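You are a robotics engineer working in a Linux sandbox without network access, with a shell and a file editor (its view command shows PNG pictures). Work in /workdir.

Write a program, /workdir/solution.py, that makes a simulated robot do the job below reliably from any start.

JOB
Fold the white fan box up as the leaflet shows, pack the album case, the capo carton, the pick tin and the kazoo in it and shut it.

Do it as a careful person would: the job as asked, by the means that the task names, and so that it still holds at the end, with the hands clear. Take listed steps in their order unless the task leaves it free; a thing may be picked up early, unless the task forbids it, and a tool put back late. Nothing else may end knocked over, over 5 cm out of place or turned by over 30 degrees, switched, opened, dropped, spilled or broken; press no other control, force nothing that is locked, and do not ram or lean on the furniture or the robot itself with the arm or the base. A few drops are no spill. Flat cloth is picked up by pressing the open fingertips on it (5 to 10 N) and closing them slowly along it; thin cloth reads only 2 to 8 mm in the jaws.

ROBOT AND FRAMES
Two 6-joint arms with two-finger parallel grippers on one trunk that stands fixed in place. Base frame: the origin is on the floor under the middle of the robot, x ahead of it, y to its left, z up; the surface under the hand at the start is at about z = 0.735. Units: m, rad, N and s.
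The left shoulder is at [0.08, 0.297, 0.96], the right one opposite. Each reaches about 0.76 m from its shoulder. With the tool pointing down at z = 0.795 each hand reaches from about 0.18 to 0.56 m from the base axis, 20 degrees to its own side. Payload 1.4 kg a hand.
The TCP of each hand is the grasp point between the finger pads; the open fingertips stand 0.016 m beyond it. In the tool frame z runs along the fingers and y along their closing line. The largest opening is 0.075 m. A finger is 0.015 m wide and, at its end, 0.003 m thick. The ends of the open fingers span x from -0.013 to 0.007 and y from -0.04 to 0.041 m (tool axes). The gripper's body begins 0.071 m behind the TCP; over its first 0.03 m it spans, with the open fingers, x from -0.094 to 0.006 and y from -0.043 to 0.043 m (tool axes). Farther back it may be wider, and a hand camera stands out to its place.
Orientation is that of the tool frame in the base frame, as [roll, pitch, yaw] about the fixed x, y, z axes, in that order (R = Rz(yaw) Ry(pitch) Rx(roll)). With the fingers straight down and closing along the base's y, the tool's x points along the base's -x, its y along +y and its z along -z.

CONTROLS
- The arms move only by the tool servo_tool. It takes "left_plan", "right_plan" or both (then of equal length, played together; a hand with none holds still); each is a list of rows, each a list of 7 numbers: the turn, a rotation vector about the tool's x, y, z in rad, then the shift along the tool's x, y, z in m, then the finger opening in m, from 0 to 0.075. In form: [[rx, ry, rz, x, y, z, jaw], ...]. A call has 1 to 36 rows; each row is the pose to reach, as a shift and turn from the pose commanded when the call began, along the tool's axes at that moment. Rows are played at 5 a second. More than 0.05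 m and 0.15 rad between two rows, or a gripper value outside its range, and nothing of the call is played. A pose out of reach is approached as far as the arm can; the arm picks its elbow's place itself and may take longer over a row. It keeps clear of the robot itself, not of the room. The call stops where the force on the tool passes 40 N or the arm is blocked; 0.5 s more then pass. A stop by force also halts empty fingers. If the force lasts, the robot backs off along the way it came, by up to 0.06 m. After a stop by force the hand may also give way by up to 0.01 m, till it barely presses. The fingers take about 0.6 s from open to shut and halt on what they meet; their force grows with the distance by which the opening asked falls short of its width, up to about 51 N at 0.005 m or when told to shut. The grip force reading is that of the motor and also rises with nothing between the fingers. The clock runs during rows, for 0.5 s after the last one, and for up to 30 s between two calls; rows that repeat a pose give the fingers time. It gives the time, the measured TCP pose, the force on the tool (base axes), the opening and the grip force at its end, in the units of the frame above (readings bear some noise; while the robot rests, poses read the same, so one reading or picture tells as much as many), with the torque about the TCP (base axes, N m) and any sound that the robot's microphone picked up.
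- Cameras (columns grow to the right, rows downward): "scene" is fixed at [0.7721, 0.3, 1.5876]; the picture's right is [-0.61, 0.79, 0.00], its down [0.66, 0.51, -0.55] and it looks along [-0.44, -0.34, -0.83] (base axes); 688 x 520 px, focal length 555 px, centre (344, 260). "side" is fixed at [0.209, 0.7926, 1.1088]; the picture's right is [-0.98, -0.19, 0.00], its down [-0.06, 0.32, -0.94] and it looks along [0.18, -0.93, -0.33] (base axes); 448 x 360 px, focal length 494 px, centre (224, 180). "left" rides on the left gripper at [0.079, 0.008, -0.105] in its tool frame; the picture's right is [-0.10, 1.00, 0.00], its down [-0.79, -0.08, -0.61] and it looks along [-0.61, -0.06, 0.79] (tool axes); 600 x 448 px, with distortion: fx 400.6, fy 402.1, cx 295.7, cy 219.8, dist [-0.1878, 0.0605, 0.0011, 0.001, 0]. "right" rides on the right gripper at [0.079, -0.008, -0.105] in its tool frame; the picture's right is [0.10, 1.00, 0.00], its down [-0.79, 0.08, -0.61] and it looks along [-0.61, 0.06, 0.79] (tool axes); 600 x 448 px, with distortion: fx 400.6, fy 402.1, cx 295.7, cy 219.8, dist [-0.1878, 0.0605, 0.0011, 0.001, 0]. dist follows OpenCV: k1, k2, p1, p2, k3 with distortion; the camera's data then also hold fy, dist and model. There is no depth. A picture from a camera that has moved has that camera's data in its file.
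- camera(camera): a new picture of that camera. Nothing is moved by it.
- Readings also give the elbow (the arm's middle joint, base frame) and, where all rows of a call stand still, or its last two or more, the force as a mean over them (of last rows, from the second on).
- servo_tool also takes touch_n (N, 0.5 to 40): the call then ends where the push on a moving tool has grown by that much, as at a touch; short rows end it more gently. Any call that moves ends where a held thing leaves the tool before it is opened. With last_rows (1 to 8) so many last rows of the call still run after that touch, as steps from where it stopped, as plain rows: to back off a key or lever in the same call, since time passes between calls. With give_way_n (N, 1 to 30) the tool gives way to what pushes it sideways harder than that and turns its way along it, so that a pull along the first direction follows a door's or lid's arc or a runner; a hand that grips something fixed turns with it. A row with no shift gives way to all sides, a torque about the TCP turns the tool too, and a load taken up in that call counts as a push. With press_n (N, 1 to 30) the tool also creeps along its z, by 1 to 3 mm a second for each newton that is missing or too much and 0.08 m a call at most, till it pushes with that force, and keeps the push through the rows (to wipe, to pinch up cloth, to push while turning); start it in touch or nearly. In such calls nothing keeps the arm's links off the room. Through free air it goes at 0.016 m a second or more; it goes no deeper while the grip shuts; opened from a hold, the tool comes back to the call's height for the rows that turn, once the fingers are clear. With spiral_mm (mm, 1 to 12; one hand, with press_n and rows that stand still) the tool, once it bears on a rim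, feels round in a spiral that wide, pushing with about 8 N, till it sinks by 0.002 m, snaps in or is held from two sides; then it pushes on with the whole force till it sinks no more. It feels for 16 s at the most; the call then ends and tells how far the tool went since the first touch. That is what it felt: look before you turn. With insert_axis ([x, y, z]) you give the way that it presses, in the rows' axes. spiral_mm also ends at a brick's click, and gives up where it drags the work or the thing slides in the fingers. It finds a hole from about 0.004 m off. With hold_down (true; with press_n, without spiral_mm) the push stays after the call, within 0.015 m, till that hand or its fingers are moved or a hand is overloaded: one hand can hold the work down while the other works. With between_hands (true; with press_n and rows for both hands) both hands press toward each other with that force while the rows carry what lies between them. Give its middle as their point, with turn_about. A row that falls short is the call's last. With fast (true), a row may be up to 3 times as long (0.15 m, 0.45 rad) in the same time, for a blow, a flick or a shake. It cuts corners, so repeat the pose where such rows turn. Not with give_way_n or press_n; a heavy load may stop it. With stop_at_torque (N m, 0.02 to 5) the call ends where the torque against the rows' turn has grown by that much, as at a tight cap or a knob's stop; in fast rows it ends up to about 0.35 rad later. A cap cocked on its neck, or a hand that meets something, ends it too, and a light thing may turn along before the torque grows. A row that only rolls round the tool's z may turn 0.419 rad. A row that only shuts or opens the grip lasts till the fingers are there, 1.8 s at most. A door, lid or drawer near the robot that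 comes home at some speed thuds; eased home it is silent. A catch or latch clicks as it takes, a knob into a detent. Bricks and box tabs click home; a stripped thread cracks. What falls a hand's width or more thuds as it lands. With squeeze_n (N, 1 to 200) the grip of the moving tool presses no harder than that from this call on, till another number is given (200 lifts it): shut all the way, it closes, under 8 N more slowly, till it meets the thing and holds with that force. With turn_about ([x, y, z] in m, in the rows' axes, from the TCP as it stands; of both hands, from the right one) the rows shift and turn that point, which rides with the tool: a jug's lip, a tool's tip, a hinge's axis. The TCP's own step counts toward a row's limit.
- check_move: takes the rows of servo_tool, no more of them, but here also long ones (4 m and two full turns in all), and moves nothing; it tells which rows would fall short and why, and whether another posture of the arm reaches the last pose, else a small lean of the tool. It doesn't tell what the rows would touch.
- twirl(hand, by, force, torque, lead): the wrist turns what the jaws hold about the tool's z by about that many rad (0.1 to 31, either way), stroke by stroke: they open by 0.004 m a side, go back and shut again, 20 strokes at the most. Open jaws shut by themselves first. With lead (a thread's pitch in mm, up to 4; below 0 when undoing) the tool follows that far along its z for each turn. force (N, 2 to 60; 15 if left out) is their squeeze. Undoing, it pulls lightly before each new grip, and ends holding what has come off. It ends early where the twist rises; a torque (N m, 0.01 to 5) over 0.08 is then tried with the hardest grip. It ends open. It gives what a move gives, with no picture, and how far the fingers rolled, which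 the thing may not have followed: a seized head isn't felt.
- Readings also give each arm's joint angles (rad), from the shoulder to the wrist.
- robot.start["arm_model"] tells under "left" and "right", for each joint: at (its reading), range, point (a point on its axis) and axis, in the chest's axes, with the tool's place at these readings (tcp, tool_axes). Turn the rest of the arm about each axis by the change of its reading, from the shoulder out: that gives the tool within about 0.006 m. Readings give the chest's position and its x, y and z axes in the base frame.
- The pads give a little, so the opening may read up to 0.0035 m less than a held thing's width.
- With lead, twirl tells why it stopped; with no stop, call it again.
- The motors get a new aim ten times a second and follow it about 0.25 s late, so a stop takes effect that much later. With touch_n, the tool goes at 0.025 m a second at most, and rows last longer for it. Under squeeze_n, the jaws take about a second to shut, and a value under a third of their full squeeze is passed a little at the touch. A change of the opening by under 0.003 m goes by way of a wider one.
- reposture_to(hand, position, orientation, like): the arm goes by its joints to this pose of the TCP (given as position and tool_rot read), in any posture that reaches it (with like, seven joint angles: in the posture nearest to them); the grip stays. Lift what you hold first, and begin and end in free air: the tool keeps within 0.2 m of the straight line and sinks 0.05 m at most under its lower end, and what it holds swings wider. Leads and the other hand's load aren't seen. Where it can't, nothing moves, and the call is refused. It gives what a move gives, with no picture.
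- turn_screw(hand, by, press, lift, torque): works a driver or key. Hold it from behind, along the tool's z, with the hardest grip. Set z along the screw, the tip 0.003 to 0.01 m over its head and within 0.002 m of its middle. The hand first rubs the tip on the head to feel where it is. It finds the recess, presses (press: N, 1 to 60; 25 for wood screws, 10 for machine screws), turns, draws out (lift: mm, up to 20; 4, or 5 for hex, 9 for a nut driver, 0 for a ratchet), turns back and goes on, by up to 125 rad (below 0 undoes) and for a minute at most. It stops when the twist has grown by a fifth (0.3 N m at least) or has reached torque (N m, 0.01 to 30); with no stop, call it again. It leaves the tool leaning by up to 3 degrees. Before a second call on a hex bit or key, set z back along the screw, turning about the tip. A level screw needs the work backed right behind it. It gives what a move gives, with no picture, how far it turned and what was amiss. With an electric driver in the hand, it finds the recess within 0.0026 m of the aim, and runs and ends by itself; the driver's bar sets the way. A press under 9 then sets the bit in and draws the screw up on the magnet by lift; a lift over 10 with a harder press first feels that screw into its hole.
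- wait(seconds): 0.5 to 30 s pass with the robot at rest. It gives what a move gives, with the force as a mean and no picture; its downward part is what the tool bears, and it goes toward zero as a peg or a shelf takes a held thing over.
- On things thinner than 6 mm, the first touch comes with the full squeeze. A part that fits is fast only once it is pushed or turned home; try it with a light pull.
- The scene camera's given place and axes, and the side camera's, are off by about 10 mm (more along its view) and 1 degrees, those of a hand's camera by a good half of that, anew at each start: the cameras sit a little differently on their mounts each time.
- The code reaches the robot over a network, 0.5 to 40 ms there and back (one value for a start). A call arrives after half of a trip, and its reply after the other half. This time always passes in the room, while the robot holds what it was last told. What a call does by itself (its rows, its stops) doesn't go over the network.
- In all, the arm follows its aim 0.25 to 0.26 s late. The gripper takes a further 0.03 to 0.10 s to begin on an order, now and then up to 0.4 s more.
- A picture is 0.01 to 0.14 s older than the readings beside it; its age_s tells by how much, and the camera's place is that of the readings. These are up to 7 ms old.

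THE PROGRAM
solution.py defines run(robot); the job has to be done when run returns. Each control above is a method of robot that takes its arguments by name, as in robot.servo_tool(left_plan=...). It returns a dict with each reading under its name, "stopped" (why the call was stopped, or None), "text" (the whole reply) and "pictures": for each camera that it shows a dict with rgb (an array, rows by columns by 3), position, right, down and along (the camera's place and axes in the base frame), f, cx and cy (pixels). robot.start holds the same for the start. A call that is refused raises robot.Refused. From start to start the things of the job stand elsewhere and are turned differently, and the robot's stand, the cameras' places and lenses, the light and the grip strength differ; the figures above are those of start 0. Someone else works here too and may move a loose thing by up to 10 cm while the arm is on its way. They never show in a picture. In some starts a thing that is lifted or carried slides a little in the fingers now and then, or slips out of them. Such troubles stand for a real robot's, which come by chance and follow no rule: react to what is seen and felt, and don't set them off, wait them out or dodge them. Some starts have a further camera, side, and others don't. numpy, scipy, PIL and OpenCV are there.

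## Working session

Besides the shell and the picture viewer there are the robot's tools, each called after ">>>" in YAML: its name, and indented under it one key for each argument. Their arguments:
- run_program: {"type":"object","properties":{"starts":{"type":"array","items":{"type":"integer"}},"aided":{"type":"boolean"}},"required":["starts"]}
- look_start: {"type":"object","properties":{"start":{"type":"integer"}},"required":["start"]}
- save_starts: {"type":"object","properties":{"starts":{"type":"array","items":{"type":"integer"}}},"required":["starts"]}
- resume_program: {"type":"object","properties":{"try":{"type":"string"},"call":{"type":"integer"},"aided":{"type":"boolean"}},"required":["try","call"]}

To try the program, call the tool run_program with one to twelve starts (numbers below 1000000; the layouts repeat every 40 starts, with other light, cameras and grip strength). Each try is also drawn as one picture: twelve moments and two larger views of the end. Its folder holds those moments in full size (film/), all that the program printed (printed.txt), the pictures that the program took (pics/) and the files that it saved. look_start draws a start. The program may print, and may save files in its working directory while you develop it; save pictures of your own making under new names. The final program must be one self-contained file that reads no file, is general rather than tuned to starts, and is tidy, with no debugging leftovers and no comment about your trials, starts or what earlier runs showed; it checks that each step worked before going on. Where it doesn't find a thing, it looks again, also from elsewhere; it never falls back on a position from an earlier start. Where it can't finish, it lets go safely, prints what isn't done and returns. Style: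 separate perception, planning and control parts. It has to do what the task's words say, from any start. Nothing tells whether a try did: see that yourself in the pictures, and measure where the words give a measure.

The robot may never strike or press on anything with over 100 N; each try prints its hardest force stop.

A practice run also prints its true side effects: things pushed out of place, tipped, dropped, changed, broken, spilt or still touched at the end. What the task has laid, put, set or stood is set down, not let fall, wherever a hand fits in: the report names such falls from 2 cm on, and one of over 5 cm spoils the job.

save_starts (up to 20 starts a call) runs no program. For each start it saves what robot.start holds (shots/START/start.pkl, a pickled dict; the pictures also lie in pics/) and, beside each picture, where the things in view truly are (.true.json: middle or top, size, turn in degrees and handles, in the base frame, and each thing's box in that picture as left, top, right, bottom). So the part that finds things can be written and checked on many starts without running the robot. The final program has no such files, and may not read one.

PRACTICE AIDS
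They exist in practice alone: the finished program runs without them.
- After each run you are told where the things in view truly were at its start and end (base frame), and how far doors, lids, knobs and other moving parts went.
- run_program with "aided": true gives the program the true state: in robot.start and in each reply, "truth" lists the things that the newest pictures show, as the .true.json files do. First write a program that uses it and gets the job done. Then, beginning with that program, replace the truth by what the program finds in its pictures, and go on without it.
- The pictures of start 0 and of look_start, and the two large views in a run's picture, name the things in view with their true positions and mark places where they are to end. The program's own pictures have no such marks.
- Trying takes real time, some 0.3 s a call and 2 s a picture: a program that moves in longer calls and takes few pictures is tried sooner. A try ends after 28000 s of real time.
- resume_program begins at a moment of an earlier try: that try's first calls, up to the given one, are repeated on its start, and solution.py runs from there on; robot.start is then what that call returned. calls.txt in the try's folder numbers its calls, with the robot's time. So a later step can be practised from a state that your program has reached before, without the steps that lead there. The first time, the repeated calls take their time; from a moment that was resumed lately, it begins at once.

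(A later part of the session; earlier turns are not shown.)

```bash
cd /workdir; cat src/m_fold.py src/o_job.py
```

```text
from l_worker import *
# ======================================================================================================================
# Skills: folding
# ======================================================================================================================

STANDING = {"far wall": 70, "near wall": 66, "far wing": 83, "near wing": 83, "flap": 56}
LEAST_TILT = 22


class BoxFolder(Worker):
    def angle(self, name):
        return self.tracker.folds[name]

    def check_panel(self, folder):
        """Looks at what a folding move has done. A tilted tray may have tipped back, and its lid up against the hand."""
        tilt = self.angle("base")
        if tilt < 5:
            self.look(folder.hand)
            return
        self.doubt_tilt(0, 0.5)
        self.rig.wait(1.5)
        if self.look("scene", folder.hand) and self.angle("back wall") > 5:
            self.foresee({"base": (0, 0.3), "back wall": (tilt, 6)}, {"base": (tilt, 4), "back wall": (0, 0.3)})
            self.do((folder, [raised(folder.hover(), 95, stride=15), Way(rows=6)]))
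            self.look("scene", folder.hand)

    def lift(self, task, name):
        """Raises a flat or nearly flat panel by some degrees."""
        lifter, = self.get_ready(task)
        angle = self.angle(name)
        self.foresee({name: (angle + 11, 4)}, {name: (angle, 2)}, {name: (angle + 24, 5)}, shift=5)
        if not (self.lift_flat(lifter) if angle < 5 else self.lift_further(lifter, angle)):
            self.foresee({name: (angle, 2)})
        self.do((lifter, lifter.let_go()), squeeze=FULL_SQUEEZE)
        self.check_panel(lifter)
        if self.angle(name) < angle + 4:
            self.failed.append(lifter)

    def land_beside_edge(self, lifter):
        """Sets the outer finger down until it stands close outside a flat panel. Returns where it stands."""
        wanted = aim = lifter.reach + lifter.GAP
        for _ in range(3):
            self.do((lifter, lifter.land(aim)), squeeze=FULL_SQUEEZE)
            x = self.felt(lifter, lifter.outer(lifter.opening))[0]
            if abs(x - wanted) < 2:
                break
            aim += 0.8 * (wanted - x)
        return x

    def lift_flat(self, lifter):
        """Tells whether the fingers got a grip."""
        self.do((lifter, lifter.close_gap(self.land_beside_edge(lifter))), squeeze=lifter.SQUEEZE)
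        width = self.rig.width(lifter.hand)
        self.do((lifter, lifter.take_flat_edge(self.felt(lifter, lifter.outer(width))[0], width)))
        if not self.await_grip(lifter, 7) or self.rig.width(lifter.hand) < lifter.reach:
            return False
        width = self.rig.width(lifter.hand)
        lifter = lifter.moved(self.felt(lifter, lifter.outer(width))[0] - lifter.reach)
        self.do((lifter, lifter.first_swing(width) + [Way(rows=12)]))
        return True

    def lift_further(self, lifter, angle):
        """Tells whether the fingers got a grip."""
        squeeze, press, pull = lifter.loads(angle)
        self.do((lifter, lifter.take_raised_edge(angle, press, pull)), squeeze=squeeze)
        if not self.await_grip(lifter, 3) and self.rig.width(lifter.hand) < 25:
            return False
        self.do((lifter, lifter.further_swing(angle) + [Way(rows=12)]))
        return True

    def bend(self, task, name):
        """Bends a raised panel over so far that it stays up."""
        bender, = self.get_ready(task)
        angle, is_wall = self.angle(name), "wall" in name
        self.foresee({name: (77 if is_wall else 65, 6)}, {name: (angle, 3)}, {name: (52, 7)})
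        self.do((bender, bender.take_raised_edge(angle, 11, 1) + bender.stand_up(angle)), squeeze=8)
        self.do((bender, bender.pinch()), squeeze=30)
        self.await_grip(bender, 15)
        self.do((bender, bender.bend()), squeeze=40)
        self.rig.wait(10 if is_wall else 2)
        self.do((bender, bender.let_go()), squeeze=FULL_SQUEEZE)
        self.check_panel(bender)

    def overfold(self, task, name):
        folder, = self.get_ready(task)
        angle = self.angle(name)
        self.foresee({name: (89, 6)}, {name: (angle, 3)}, {name: (112, 8)})
        self.do((folder, folder.close_in()), squeeze=9)
        if self.await_grip(folder, 6) and self.rig.width(folder.hand) > 35:
            width = self.rig.arms[folder.hand].jaw = self.rig.width(folder.hand)
            folder = folder.moved(self.felt(folder, folder.outer(width))[0] - 1.5)
            self.do((folder, folder.fold_over(1.5 - width)), squeeze=FULL_SQUEEZE)
            self.rig.wait(6)
        self.do((folder, folder.let_go()), squeeze=FULL_SQUEEZE)
        self.check_panel(folder)

    def stand_panel_up(self, name):
        """One move toward a standing side wall, wing or flap. Tells whether it stands."""
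        tasks = self.planner.stages[name]
        phase = int(np.searchsorted((30, 55)[:len(tasks) - 1], self.angle(name)))
        if not self.is_off_the_table(name):
            self.make_room(name, tasks[phase:])
        if self.is_off_the_table(name):
            self.tilt_tray(name, self.planner.tilting_again)
            return False
        (self.lift, self.bend, self.overfold)[phase](tasks[phase], name)
        return self.angle(name) > STANDING[name]

    def is_off_the_table(self, name):
        """Whether a panel belongs to the lid while the tray isn't tilted enough to let the lid lie flat."""
        return "lid" in lineage(name) and self.angle("base") < LEAST_TILT

    def fold_ear(self, name):
        self.make_room(name, self.planner.stages[name])
        sweeper, holder = self.get_ready(self.planner.stages[name][0])
        angle, wall = self.angle(name), PANELS[name].parent
        lean = self.angle(wall)
        behind = sweeper.get_behind(angle, lean)
        self.foresee({name: (83, 6), wall: (lean - 2, 5)}, *({name: (a, 9)} for a in (angle, 30, 57, 105)))
        self.do((holder, holder.press()), (sweeper, behind[:1]))
        self.do((sweeper, behind + sweeper.sweep(angle, lean)))
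        self.rig.wait(7)
        self.do((sweeper, sweeper.let_go(lean)))
        if name == "far front ear":
            self.do((sweeper, sweeper.right_wall(lean)))
        self.do((holder, holder.let_go()))
        self.look(sweeper.hand, holder.hand)
        if self.angle(name) < 74:
            self.failed.append(sweeper)
        return self.angle(name) >= 74

    def hold_near_wall(self, holder):
        """Returns the holder for the wall as it stands, and its pose in the box frame."""
        holder = holder.for_folds(self.tracker.folds)
        self.pinch(holder)
        return holder, inverse(self.tracker.box) @ self.rig.aimed(holder.hand).tool

    def raise_front_wall(self, stage):
        self.make_room(stage, self.planner.stages[stage])
        scooper, holder = self.get_ready(self.planner.stages[stage][0])
        holder, held = self.hold_near_wall(holder)
        grip = self.grip_on_box(holder)
        self.foresee({"front wall": (45, 7), "wall top": (2, 2), "inner wall": (2, 2)},
                     {"front wall": (0, 3)}, {"front wall": (22, 9)}, shift=6)
        self.do((holder, holder.roll(held)))
        self.do((scooper, scooper.reach_under()))
        self.do((holder, holder.press(held, 3, 6)), (scooper, [scooper.at_angle(18, rows=6)]))
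        self.follow(holder, grip)
        self.do((scooper, scooper.raise_wall() + [Way(rows=15)]))
        self.follow(holder, grip)
        self.do((scooper, scooper.let_go()))
        self.do((holder, holder.let_go()))
        self.look(scooper.hand, holder.hand)
        return self.angle("front wall") > 25

    def crease_wall_top(self, stage):
        self.make_room(stage, self.planner.stages[stage])
        creaser, holder = self.get_ready(self.planner.stages[stage][0])
        holder, held = self.hold_near_wall(holder)
        self.do((holder, holder.press(held, 3, 4)))
        if not self.look(creaser.hand):
            return False
        grip, angle = self.grip_on_box(holder), self.angle("front wall")
        self.foresee(*({"front wall": (12, 6), "wall top": (top, 8), "inner wall": (inner, 4 + inner / 4)}
                       for top, inner in ((62, 2), (5, 50), (20, 2))))
        self.do((creaser, creaser.press_flat(angle)))
        self.do((creaser, creaser.pinch()), squeeze=30)
        self.await_grip(creaser, 15)
        self.do((creaser, creaser.bend()), squeeze=40)
        self.rig.wait(8)
        self.follow(holder, grip)
        self.do((creaser, creaser.let_go()), squeeze=FULL_SQUEEZE)
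        self.do((holder, holder.let_go()))
        self.look(creaser.hand, holder.hand)
        return self.angle("wall top") > 42

    def roll_inner_wall(self, tasks):
        roller, holder = self.get_ready(tasks[0])
        holder, held = self.hold_near_wall(holder)
        self.do((holder, holder.press(held, 3, 4)))
        if not self.look(roller.hand):
            return
        front, top, inner = (self.angle(name) for name in ("front wall", "wall top", "inner wall"))
        rolled = {"front wall": (91, 2), "wall top": (76, 5), "inner wall": (102, 5), "far wall": (87, 4), "near wall": (88, 2),
                  "far front ear": (88, 2), "near front ear": (88, 2)}
        self.foresee(rolled, *({"front wall": (48, 9), "wall top": (55, 8), "inner wall": (inner, 12), "far wall": (77, 4),
                                "near wall": (77, 4), "far front ear": (80, 4), "near front ear": (80, 4)} for inner in (5, 30, 60)),
                     {"front wall": (12, 6), "wall top": (75, 12), "inner wall": (2, 4), "far wall": (73, 4), "near wall": (77, 4),
                      "far front ear": (80, 4), "near front ear": (80, 4)})
        self.do((roller, roller.get_behind(front, top, inner) + roller.raise_wall(front, 55, inner)))
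        self.do((holder, holder.press(held, 93 - holder.angle, 5)))
        grip = self.grip_on_box(holder)
        self.do((roller, roller.raise_wall(55, 90, inner)))
        for force in (12, 14, 16, 18):
            self.follow(holder, grip)
            self.do((roller, roller.ease() + roller.press_in(force)))
            if self.felt(roller, roller.tip(-26))[1] < 40:
                self.do((roller, roller.descend()))
                self.follow(holder, grip)
                self.do((holder, [Way(pushes=[], rows=2), Way(jaw=14, rows=3)]))
                self.seat_tabs(roller)
                break
        self.do((roller, roller.let_go()))
        self.do((holder, holder.for_folds({"near wall": 89}).let_go()))
        self.look(roller.hand, holder.hand)

    def seat_tabs(self, seater):
        """Nudges the inner wall on, a little farther each time, until its tabs drop into their slots."""
        self.do((seater, seater.close_in()))
        for opening in (11.3, 10.5, 9.7, 9, 8):
            if not self.rig.has_clicked:
                self.do((seater, seater.nudge(opening)))

    def reseat_tabs(self, tasks):
        seater, = self.get_ready(tasks[1])
        self.tracker.unsettle(6, 2)
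        self.do((seater, seater.straddle()))
        self.seat_tabs(seater)
        self.do((seater, seater.let_go()))

    def press_tabs(self, tasks):
        presser, = self.get_ready(tasks[2])
        self.do((presser, presser.take(20)))
        if not self.rig.has_clicked:
            self.do((presser, presser.rock(25)))
        self.do((presser, presser.let_go()))

    def lock_front(self, stage):
        """Rolls the inner wall in and presses its tabs into their slots, which is heard."""
        tasks = self.planner.stages[stage]
        if not self.rig.has_clicked:
            self.make_room(stage, tasks)
            (self.reseat_tabs if self.is_rolled() else self.roll_inner_wall)(tasks)
        if not self.rig.has_clicked and self.is_rolled():
            self.press_tabs(tasks)
        if self.rig.has_clicked:
            self.tracker.lock(LOCKED)
            self.doubts = ()
        return self.rig.has_clicked

    def is_rolled(self):
        return sum(map(self.angle, ("front wall", "wall top", "inner wall"))) > 245

    def tilt_tray(self, stage, tasks):
        """Holds the lid down and tilts the tray so far that it stays up."""
        self.make_room(stage, tasks)
        tilter, holder = self.get_ready(tasks[0])
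        angle = self.angle("base") + self.angle("back wall")
        self.do((holder, holder.press()))
        if angle > 5:
            self.foresee({"base": (angle, 4), "back wall": (0, 0.3)}, shift=10)
            if not self.look("scene", tilter.hand):
                return
            angle = self.angle("base")
        self.foresee({"base": (36, 5), "back wall": (0, 0.3)}, {"base": (angle, 2)}, {"base": (18, 7)},
                     {"base": (0, 0.3), "back wall": (25, 9)}, shift=9)
        self.do((tilter, tilter.touch(angle)))
        self.do((tilter, tilter.tilt(angle)))
        self.rig.wait(10)
        self.do((tilter, tilter.let_go()))
        self.do((holder, [holder.at(2), Way(shifted(holder.at(holder.height - 20).tool, -80 * Y))]))
        self.look("scene", holder.hand)

    def fold_back_wall(self, stage):
        is_creased = self.angle("base") + self.angle("back wall") > 14
        self.tilt_tray(stage, self.planner.tilting_again if is_creased else self.planner.stages[stage])
        return self.angle("base") > LEAST_TILT

    def set_tray_down(self, stage):
        if self.angle("base") < 5:
            return True
        self.make_room(stage, self.planner.stages[stage])
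        leveller, = self.get_ready(self.planner.stages[stage][0])
        angle = self.angle("base")
        self.foresee({"base": (0, 0.3), "back wall": (angle, 5)}, {"base": (angle, 4), "back wall": (0, 0.3)}, shift=8)
        self.do((leveller, leveller.push_down(angle)))
        self.look("scene", leveller.hand)
        return self.angle("base") < 5

    def shut_lid(self, stage):
        self.make_room(stage, self.planner.stages[stage])
        tucker, pusher = self.get_ready(self.planner.stages[stage][0])
        wall = self.angle("back wall")
        self.foresee({"back wall": (89, 2), "lid": (92, 2), "flap": (87, 2), "far wing": (90, 2), "near wing": (90, 2)},
                     *({"back wall": (back, 8), "lid": (lid, 10), "flap": (66, 8)} for back, lid in ((45, 5), (50, 45), (75, 75))))
        self.do((tucker, tucker.take(12)), (pusher, [pusher.hover(wall), pusher.behind(wall, 35, stride=20)]))
        self.check_holds(tucker)
        self.do((pusher, pusher.raise_lid(wall)), (tucker, tucker.press(12, 3.5)))
        self.check_holds(tucker, pusher)
        self.do((tucker, tucker.stand_back()))
        self.do((pusher, [pusher.lower(55)]))
        stages = [(v, 88, (-push, -0.2 * push), 55, (0.8 * push, -3.5 - 0.3 * push)) for v, push in ((84, 2), (76, 5), (68, 5.5))]
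        stages += [(67, z, (-5.5, 0), lid, (4.5, -press)) for lid, z, press in ((61, 80, 7), (67, 72, 8), (73, 68, 10), (79, 68, 12))]
        for v, z, on_flap, lid, on_lid in stages:
            self.do((tucker, [tucker.before_flap(v, z, on_flap, rows=4)]), (pusher, [pusher.lower(lid, on_lid)]))
            self.check_holds(tucker, pusher)
        self.do((tucker, tucker.withdraw()), (pusher, [pusher.lower(82, (0, -6))]))
        self.do((pusher, pusher.press_shut() + [Way(rows=12)]))
        self.do((pusher, [Way(pushes=[]), raised(pusher.press_shut()[0], 110)]))
        self.look("scene", pusher.hand)
        return self.angle("lid") > 85
from m_fold import *
from n_pack import *
# ======================================================================================================================
# The job
# ======================================================================================================================


class Job(BoxFolder, Packer):
    def __init__(self, robot):
        super().__init__(robot)
        self.steps = []       # those that are left, each with its name, its skill and its number of tries

    def list_steps(self):
        place = self.tracker.belief["box"]
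        walls = sorted(WALLS_UP, key=lambda name: -self.planner.rate(self.planner.stages[name], place))
        self.planner.stages = {name: self.planner.stages[name] for name in (*walls, *self.planner.stages)}
        return ([(name, self.stand_panel_up, 16) for name in walls] + [(name, self.fold_ear, 5) for name in EARS]
                + [("front wall", self.raise_front_wall, 4), ("wall top", self.crease_wall_top, 4)]
                + [("inner wall", self.lock_front, 8), ("back wall", self.fold_back_wall, 4)]
                + [(name, self.stand_panel_up, 18) for name in ("near wing", "far wing", "flap")]
                + [("tray", self.set_tray_down, 4)] + [(name, self.pack, 6) for name in GOODS]
                + [("contents", self.check_contents, 3), ("lid", self.shut_lid, 3)])

    def insist(self, name, skill, tries):
        """Repeats a skill until it tells that its step is done."""
        is_upset = False
        for _ in range(tries):
            try:
                if is_upset:
                    self.back_off()
                    self.look("scene", *HANDS)
                    is_upset = False
                if skill(name):
                    return
            except Interrupted:
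                self.failed += self.busy
                is_upset = True
        raise Unfinished(f"the step with the {name} didn't succeed")

    def work(self):
        if not self.steps:
            self.survey()
            self.steps = self.list_steps()
        while self.steps:
            self.insist(*self.steps[0])
            del self.steps[0]

    def clear_hands(self):
        """Lets go of everything and parks the hands."""
        self.back_off()
        with suppress(Interrupted):
            if self.planner.room:
                self.go_to({})


def run(robot):
    job = Job(robot)
    try:
        job.work()
        print("The box is folded, packed and shut.")
    except Unfinished as reason:
        print(f"Stopped, as {reason}. Not done: {', '.join(step[0] for step in job.steps) or 'all steps'}.")
    job.clear_hands()
```

```bash
cd /workdir; cat src/h_ways.py src/j_planner.py
```

```text
from c_box import *
from b_arm import *
# ======================================================================================================================
# Planning: paths of a hand
# ======================================================================================================================

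DOWN = np.diag([-1.0, 1.0, -1.0])
SHUT = 2.0


@dataclass
class Way:
    """A point of a hand's path. What is left out stays as it was at the point before."""
    tool: np.ndarray = None
    pushes: list = None       # pairs of a force and the point of the tool that exerts it
    jaw: float = None
    rows: int = 0             # 0: as many as the stride needs
    stride: float = 30.0
    gliding: bool = False     # the opening changes row by row, not at once

    def wrench(self, tool):
        """Force and moment about the TCP."""
        return sum((np.r_[force, cross(tool[:3, :3] @ point, force)] for force, point in self.pushes), np.zeros(6))


def turned_wrench(frames, wrenches):
    axes = np.swapaxes(frames[..., :3, :3], -1, -2)
    return np.concatenate([wrenches[..., :3] @ axes, wrenches[..., 3:] @ axes], -1)


def path_rows(ways, tool, wrench, jaw):
    """The pose, wrench and opening of each row of a path that begins in the given state."""
    rows = []
    for way in ways:
        next_tool = tool if way.tool is None else way.tool
        next_wrench = wrench if way.pushes is None else way.wrench(next_tool)
        next_jaw = jaw if way.jaw is None else way.jaw
        distance, angle = separation(tool, next_tool)
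        count = way.rows or int(np.ceil(max(distance / way.stride, angle / 6, length((next_wrench - wrench)[:3]) / 4, 1)))
        for share in np.arange(1, count + 1) / count:
            rows.append((between(tool, next_tool, share), wrench + share * (next_wrench - wrench),
                         jaw + share * (next_jaw - jaw) if way.gliding else next_jaw))
        tool, wrench, jaw = next_tool, next_wrench, next_jaw
    return rows


def path_points(ways):
    """The poses, wrenches and openings at the points of a path, as arrays."""
    rows = path_rows([replace(way, rows=1) for way in ways], ways[0].tool, np.zeros(6), SHUT)
    return [np.array(values) for values in zip(*rows)]


def pointing(yaw=0.0, lean_x=0.0, lean_y=0.0):
    """Tool axes with the fingers down but leaning toward x and y. At yaw 0 the camera is on the side of -x."""
    return rotation(np.radians([lean_y, -lean_x, 0])) @ turn(Z, yaw) @ DOWN


def placed(axes, contact, point):
    """The tool pose with these axes whose contact point lies at the point."""
    return pose(axes, np.asarray(point, float) - axes @ contact)


def raised(way, height, **options):
    return Way(shifted(way.tool, height * Z), **options)


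@dataclass
class Stance:
    """A hand that works in the upright x-z plane of a frame, with its closing line in that plane.

    facing is the side, along the frame's y, to which the fingers widen; the camera is on the other one.
    lean points the fingers toward that side, out of the plane; a tilt points them toward x, within it.
    """
    hand: str
    frame: np.ndarray
    facing: int
    lean: float = 0.0

    def tip(self, offset=0.0):
        """The point of the fingertips that comes down first, this far from their middle toward x."""
        return np.array([np.interp(self.lean, [-3, 3], [-8, 6]), -self.facing * offset, TIP_Z])

    def way(self, x, z, tilt, contact, force=None, **options):
        axes = turn(Y, -tilt) @ turn(Z, 90 * self.facing) @ DOWN @ turn(Y, -self.lean)
        if force is not None:
            options["pushes"] = [self.push(*force, contact)]
        return Way(self.frame @ placed(axes, contact, (x, 0, z)), **options)

    def push(self, x, z, contact):
        return self.frame[:3, :3] @ [x, 0, z], contact

    def locate(self, tool, contact):
        """x and z of a point of the tool."""
        return apply(inverse(self.frame) @ tool, contact)[::2]


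def crease_frame(name, along, folds):
    """The frame on a panel's crease, with x into the unfolded panel, in the box frame. along is its u or v."""
    panel = PANELS[name]
    origin = np.where(np.equal(panel.outward, 0), along, panel.crease)
    parent = panel_frames(np.eye(4), folds).get(panel.parent, np.eye(4))
    return parent @ pose(turn(Z, angle_of(*panel.outward)), (*origin, 0))


def lengthwise(hand, u, lean):
    """A stance whose x is the box's v, with the camera toward the near side."""
    return Stance(hand, pose(turn(Z, 90), (u, 0, 0)), -1, lean)


def polar(radius, degrees):
    return radius * np.array([cos(degrees), sin(degrees)])
from g_tracker import *
from i_styles import *
# ======================================================================================================================
# Planning: which hand does a step in which style, where the box must be for it, and how the hands get there
# ======================================================================================================================

AMPLE = 25.0       # mm of margin beyond which more is of no use
PLACES = grid(np.arange(270, 571, 25), np.arange(-345, -19, 25), np.arange(-40, 31, 10))
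PARKED = {hand: pose(DOWN, (270, 390 * SIDE[hand], 1000)) for hand in HANDS}

EARS = ("near back ear", "far back ear", "far front ear", "near front ear")
EARS_IN = {**WALLS_UP, **dict.fromkeys(EARS, 84)}
FRONT_UP = {**EARS_IN, "front wall": 45, "wall top": 3, "inner wall": 3}
LOCKED = {"far wall": 89, "near wall": 89, "front wall": 89.5, "wall top": 82, "inner wall": 97.5,
          "far front ear": 89.6, "near front ear": 89.6}
TRAY = {**EARS_IN, **LOCKED}
TILTED = {**TRAY, "base": 34}
WINGS_UP = {"far wing": 90, "near wing": 90, "flap": 66}
OPEN_BOX = {**TRAY, **WINGS_UP, "back wall": 34}


@dataclass
class Task:
    """A step with the state of the folds at it. A team has a list of parts to choose from for each hand in it."""
    name: str
    folds: dict
    teams: list


def folding_task(kind, name, folds):
    alongs = {"wall": (-20, 25, -50), "wing": (-220,), "flap": (-10, 30, -40)}[name.split()[-1]]
    lean_cost = {Lifter: 0.5, Bender: 0.15, Overfolder: 0.5}[kind]
    parts = [kind(name, Stance(hand, crease_frame(name, along, folds), facing, lean), lean_cost * abs(lean) + order)
             for hand in HANDS for order, along in enumerate(alongs) for facing in (-1, 1) for lean in (0, 10, 20, -10)]
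    return Task(f"{kind.__name__} {name}", folds, [[parts]])


def pressers(hand, spots, force, away):
    """Parts that hold the box down, with the hand leaning away along v from the other one."""
    return [Presser(hand, spot, pointing(yaw, lean_u, -away * lean_v), force, 0.05 * lean_u + 0.03 * abs(yaw))
            for spot in spots for yaw in (0, -30 * away) for lean_u in (5, 20) for lean_v in (20, 35)]


def ear_task(name):
    teams = []
    for hand, spots, away in (("right", ((-20, 180), (40, 180)), 1), ("left", ((0, -150), (0, -220)), -1)):
        sweepers = [Sweeper(hand, name, pointing(yaw, lean_u, lean_v))
                    for yaw, lean_u, lean_v in grid(range(-135, 136, 45), (-10, 0, 12, 24), away * np.array([-12, 0, 12, 24]))]
        teams.append([sorted(sweepers, key=lambda part: part.cost)[:45], pressers(OTHER[hand], spots, 12, away)])
    return Task("Sweeper " + name, WALLS_UP, teams)


def wall_holders(folds):
    frame = crease_frame("near wall", -40, folds)
    return [WallHolder("near wall", folds["near wall"], Stance("right", frame, -1, lean), 0.2 * abs(lean - 33))
            for lean in (33, 25, 40)]


def front_stances(spots, leans=(18, 10, 26, 34)):
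    """Stances of the left hand at the front wall, with their costs."""
    return [(lengthwise("left", u, lean), 0.3 * abs(lean - leans[0]) + 0.05 * abs(u - spots[0]))
            for u in spots for lean in leans]


def pinching_task(folds):
    pinchers = [Pincher(name, folds[name], Stance(hand, crease_frame(name, along, folds), facing, lean), 0.1 * abs(lean))
                for name in PANEL_REACH if 60 < folds.get(name, 0) < 100 and name != "flap"
                for along in ((-25, 25) if "wall" in name else (-220,))
                for hand in HANDS for facing in (-1, 1) for lean in (0, 15, 30, -15)]
    return Task("Pincher", folds, [[pinchers]])


def dragging_task(folds):
    spots = [(u, v) for u, v in ((0, -40), (-35, -40), (0, -110)) if folds["base"] < 5 and folds["back wall"] < 5]
    return Task("Dragger", folds, [[[Presser(hand, spot, pointing(yaw, lean), 10, 0.1 * lean - 0.1 * spot[0])
                                     for hand in HANDS for spot in spots for yaw in (-90, 0, 90) for lean in (0, 20, 35)]]])


def looking_task(hand, yaw, lean_u, lean_v, spot, height, folds):
    parts = [Looker(hand, np.add(spot, (u, v)), pointing(yaw + turned, lean_u + 10 * lean, lean_v - 8 * SIDE[hand] * lean),
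                    height + rise, abs(u) / 25 + abs(v) / 20 + 2 * lean + rise / 20 + abs(turned) / 10)
             for u, v, lean, rise, turned in grid((-60, 0, 60), (-80, 0, 80), (0, 2), (0, 70), (-30, 0, 30))]
    return Task("look", folds, [[parts]])


def handlers(good, hand, frame, leans, tilts, gap):
    return [Handler(good, Stance(hand, frame, facing, lean), tilt, gap)
            for facing in (-1, 1) for lean in leans for tilt in tilts if good.size[0] * abs(sin(tilt)) < good.size[2] - 2.5]


def placing_task(good, hand):
    parts = handlers(good, hand, good.place_in_box, (15, 22, 29, 8, 0), (0, -6, 6, -12, 12, -18, 18), 3)
    return Task(f"Handler {hand} {good.name}", OPEN_BOX, [[parts]])


def picking_task(good, frame, placer):
    """For a good at a frame in the box frame. It's taken with the lean that it's set down with, or nearly so."""
    in_box = block_distance(frame[:3, 3], *PACKING_SPACE) < 0
    parts = handlers(good, placer.hand, frame, placer.stance.lean + np.array([0, -8, 8]), range(-36, 37, 6), 7 if in_box else 13)
    for part in parts:
        part.cost = 0.5 * abs(part.tilt) + abs(part.stance.lean - placer.stance.lean)
    return Task("Picker", OPEN_BOX, [[parts]])


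def make_tasks():
    """The tasks of each stage of the job."""
    stages = {}
    for name in WALLS_UP:
        stages[name] = [folding_task(kind, name, {}) for kind in (Lifter, Bender)]
    for name in EARS:
        stages[name] = [ear_task(name)]
    stages["front wall"] = [Task("Scooper", EARS_IN, [
        [[Scooper(*stance) for stance in front_stances((10, -15))], wall_holders(EARS_IN)]])]
    stages["wall top"] = [Task("Creaser", FRONT_UP, [
        [[Creaser(*stance) for stance in front_stances((0, -15))], wall_holders(FRONT_UP)]])]
    stages["inner wall"] = [
        Task("Roller", FRONT_UP, [[[Roller(*stance) for stance in front_stances((10, -10))], wall_holders(FRONT_UP)]]),
        Task("Seater", TRAY, [[[Seater(*stance) for stance in front_stances((10, -10))]]]),
        Task("TopPresser", TRAY, [[[TopPresser(*stance) for stance in front_stances((0,))]]])]
    back_holders = [Presser("right", (u, -112), pointing(yaw, lean_u, 33), 13, 0.1 * abs(lean_u - 15) + cost)
                    for u, cost in ((-5, 0), (9, 1), (30, 20)) for yaw in (0, 25) for lean_u in (5, 15, 25)]
    lid_holders = [Presser("right", (u, v), pointing(yaw, lean_u, 25), 13, 0.1 * abs(lean_u - 15), 150)
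                   for u in (-5, 25) for v in (-165, -195) for yaw in (0, 25) for lean_u in (5, 15, 25)]
    stages["back wall"], again = ([Task(f"Tilter {start}", folds, [
        [[Tilter(*stance, start) for stance in front_stances((-40, -10))], holders]])]
        for start, folds, holders in ((0, TRAY, back_holders), (28, {**TILTED, **WINGS_UP}, lid_holders)))
    for name in ("near wing", "far wing", "flap"):
        kinds = (Lifter, Bender, Overfolder) if "wing" in name else (Lifter, Bender)
        stages[name] = [folding_task(kind, name, {**TILTED, **WINGS_UP}) for kind in kinds]
    stages["tray"] = [Task("Leveller", {**TILTED, **WINGS_UP}, [[[Leveller(*stance) for stance in front_stances((-30, 0))]]])]
    for name, good in GOODS.items():
        stages[name] = [placing_task(good, "left")]
    lid_pushers = [LidPusher(lengthwise("right", 5, lean), 0.3 * abs(lean - 20)) for lean in (20, 10, 30)]
    stages["lid"] = [Task("Tucker", OPEN_BOX, [[[Tucker(*stance) for stance in front_stances((0,))], lid_pushers]])]
    return stages, again


def hand_points(opening):
    return np.vstack([finger_points(opening, -1)[:4], finger_points(opening, 1)[:4],
                      *(corners(*block) for block in hand_blocks(opening))])


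def gap_to_card(tools, jaws, card):
    """For each tool pose in the box frame, the gap from the gripper, above its fingers, to the card and the table."""
    gaps = []
    for tool, jaw in zip(tools, jaws):
        local, blocks = within(tool, card), hand_blocks(jaw)
        gaps.append(min(min(block_distance(local, *block).min(), apply(tool, corners(*block))[:, 2].min() - CARD)
                        for block in blocks))
    return np.array(gaps)


class Planner:
    def __init__(self, tracker):
        self.tracker, self.room = tracker, None
        self.stages, self.tilting_again = make_tasks()
        self.previews, self.maps = {}, {}

    def preview(self, task, part):
        """A part's poses, wrenches and openings, and its gap to the parts of the box that it has to leave alone."""
        if part not in self.previews:
            tools, wrenches, jaws = path_points(part.preview())
            self.previews[part] = tools, wrenches, jaws, gap_to_card(tools, jaws, card_points(task.folds, part.works)).min()
        return self.previews[part]

    def postures(self, task, part, frames):
        """A part's true and commanded postures for each of an array of box frames."""
        tools, wrenches, _, _ = self.preview(task, part)
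        posture = Posture(part.hand, joints_for(part.hand, frames[:, None] @ tools))
        torques = posture.torques(turned_wrench(frames, wrenches))
        errors = self.tracker.belief[part.hand + " joints"]
        return posture, Posture(part.hand, posture.joints - errors + torques * JOINT_GIVE), torques

    def margins(self, task, part, frames):
        """By how many mm, up to AMPLE, a part keeps within all limits, for each of an array of box frames."""
        tools, _, jaws, gap = self.preview(task, part)
        readings = joints_for(part.hand, frames[:, None] @ tools) - self.tracker.belief[part.hand + " joints"]
        margins = np.minimum(reach_margin(readings).min(1), min(AMPLE, 3 * (gap - 3)))
        for point in part.footing:
            margins = np.minimum(margins, apply(frames, point)[:, 0] - self.room.edge)
        hopeful = margins > -15
        if hopeful.any():
            posture, commanded, torques = self.postures(task, part, frames[hopeful])
            points = apply(posture.tool, np.array([hand_points(jaw) for jaw in jaws]))
            clearance = (self.room.thing_distance if part.at_goods else self.room.clearance)(points)
            margins[hopeful] = np.min([
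                margins[hopeful], reach_margin(commanded.joints).min(1) + 5,
                np.minimum(body_distance(posture.tool), body_distance(commanded.tool)).min(1) - 10,
                (3000 - np.abs(torques[..., 3:]).max((1, 2))) / 30, 1.5 * (clearance.min((1, 2)) - 4)], 0)
        return margins

    @staticmethod
    def worth(margins, cost):
        """Styles are told apart by their cost only where there is room for that."""
        return np.where(margins > 0, margins * AMPLE / (AMPLE + cost), margins)

    def room_margins(self, folds, frames):
        """The same for the box itself, which has to lie on the table, clear of everything."""
        fallen = [{**folds, "base": 0, "back wall": folds["base"]}] if folds.get("base", 0) > 5 else []
        points = apply(frames, np.vstack([card_points(state)[::2] for state in (folds, *fallen)]))
        balance = apply(frames, np.array([(0, 20, 0), (0, -170, 0)]))[..., 0].min(1) - self.room.edge - 20
        return np.min([2 * self.room.clearance(points).min(1), block_distance(points, *MOUNTING_PLATE).min(1),
                       balance, np.full(len(frames), AMPLE)], 0)

    def hopes(self, task):
        """For each of PLACES, a task's worth if the arms were never in each other's way."""
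        if task.name not in self.maps:
            frames = on_table(PLACES)
            worths = self.room_margins(task.folds, frames)
            free = worths > 0
            teams = [np.min([np.max([self.worth(self.margins(task, part, frames[free]), part.cost) for part in parts], 0)
                             for parts in team], 0) for team in task.teams]
            worths[free] = np.minimum(worths[free], np.max(teams, 0))
            self.maps[task.name] = worths
        return self.maps[task.name]

    def gap_between(self, task, parts, frame):
        """The least gap between the arms while they play two parts together."""
        both = [self.postures(task, part, frame[None])[:2] for part in parts]
        count = max(posture.joints.shape[1] for posture, _ in both)
        moments = [np.vstack([one.joints[0, np.minimum(np.arange(count), one.joints.shape[1] - 1)] for one in postures])
                   for postures in both]
        return arm_distance(*(Posture(part.hand, joints) for part, joints in zip(parts, moments))).min()

    def choose(self, task, frames, extra_cost=lambda part: 0.0):
        """The worth of the best parts for a task that is done at each of these box frames, and those parts."""
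        options = []
        for team in task.teams:
            ranks = [sorted(((self.worth(self.margins(task, part, frames).min(), part.cost + extra_cost(part)), part)
                             for part in parts), key=lambda rank: -rank[0])[:12] for parts in team]
            options += [(min(worths), sum(worths), parts) for worths, parts in (zip(*c) for c in itertools.product(*ranks))]
        best = (-np.inf, ())
        for worth, _, parts in sorted(options, key=lambda option: option[:2], reverse=True)[:60]:
            if worth <= best[0]:
                break
            if len(parts) == 2:
                worth = min(worth, 2 * (self.gap_between(task, parts, frames[0]) - 12))
            best = max(best, (worth, parts), key=lambda option: option[0])
        return best

    def plan_handling(self, good, frame):
        """The best parts to pick a good from a frame and to set it into its slot; none if no hand can do both."""
        box, options = self.tracker.box, [(-14.0, ())]
        for task in (self.stages[good.name][0], placing_task(good, "right")):
            parts = task.teams[0][0]
            for lean in {part.stance.lean for part in parts}:
                placing = replace(task, teams=[[[part for part in parts if part.stance.lean == lean]]])
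                worth, (placer,) = self.choose(placing, box[None])
                if worth > 0:
                    other, (picker,) = self.choose(picking_task(good, inverse(box) @ frame, placer), box[None])
                    options.append((min(worth, other) * (1 + 0.02 * (worth + other)) if other > 0 else other, (picker, placer)))
            if max(worth for worth, _ in options) > 0:
                break
        return max(options, key=lambda option: option[0])[1]

    def rate(self, tasks, place):
        return min(self.choose(task, on_table([place]))[0] for task in tasks)

    def best_place(self, tasks, later, folds):
        """The worth and the place of the box, folded as it is, that is best for tasks and good for the later stages."""
        worths = np.min([self.room_margins(folds, on_table(PLACES))] + [self.hopes(task) for task in tasks], 0)
        if not pinching_task(folds).teams[0][0]:
            turns = np.abs(PLACES[:, 2] - self.tracker.belief["box"][2])
            worths[turns > turns.min() + 1] = -np.inf
        gains, lasting = -0.005 * np.linalg.norm((PLACES - self.tracker.belief["box"]) * [1, 1, 4], axis=1), worths
        for stage in later:
            lasting = np.min([lasting] + [self.hopes(task) for task in stage], 0)
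            gains += 0.2 * np.clip(lasting, 0, 15)
        best = (-np.inf, -np.inf, None)
        for index in np.argsort(-(worths + gains))[:12]:
            if worths[index] + gains[index] <= best[0]:
                break
            worth = min(worths[index], self.rate(tasks, PLACES[index]))
            best = max(best, (worth + gains[index], worth, PLACES[index]), key=lambda option: option[0])
        return best[1:]

    def plan_carry(self, goal, folds, extra_cost):
        """The part that slides the box farthest toward the goal, and the places on its way."""
        start = self.tracker.belief["box"]
        pinching, dragging = (pinching_task(folds), goal - start), (dragging_task(folds), (goal - start) * [1, 1, 0])
        for (task, step), share in ((pinching, 1), (pinching, 0.7), (dragging, 1), (pinching, 0.4), (dragging, 0.5), (pinching, 0.2)):
            places = np.linspace(start, start + share * step, 5)
            worth, parts = self.choose(task, on_table(places), extra_cost)
            if worth > 2 and length(step) > (8 if task is pinching[0] else 14):
                return parts[0], places
        return None, None

    def route(self, posture, goal, other, opening):
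        """The least gap and the poses of a way by the joints that bows up as far as needed to keep clear."""
        end = joints_for(posture.hand, goal)
        count = 2 + int(np.abs(end - posture.joints).max() / 0.1)
        shares = np.linspace(0, 1, count + 1)[:, None]
        card = apply(self.tracker.box, card_points(self.tracker.folds))
        blade = ((-40, -opening / 2 - 10, -54), (6, opening / 2 + 10, TIP_Z))
        best = (-np.inf, None)
        for bow in (0, 0.08, 0.18, 0.3, 0.5):
            joints = posture.joints + shares * (end - posture.joints)
            joints[:, 1:3] -= bow * np.minimum(1, 4 * np.minimum(shares, 1 - shares)) * [0.6, 0.6]
            way = Posture(posture.hand, joints)
            points, local = apply(way.tool, hand_points(opening)), within(way.tool, card)
            gaps = np.array([
                body_distance(way.tool), arm_distance(way, other), self.room.clearance(points).min(1),
                points[..., 2].min(1) - TABLE_Z - 25, reach_margin(joints) + 25,
                np.min([block_distance(local, *block).min(1) for block in hand_blocks(opening) + [blade]], 0)])
            gap = (gaps - np.minimum(gaps[:, [0, -1]].min(1) - 2, 30)[:, None]).min()
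            if gap > best[0] + 2:
                best = (gap, way.tool[1:])
            if gap >= 0:
                break
        return best
```

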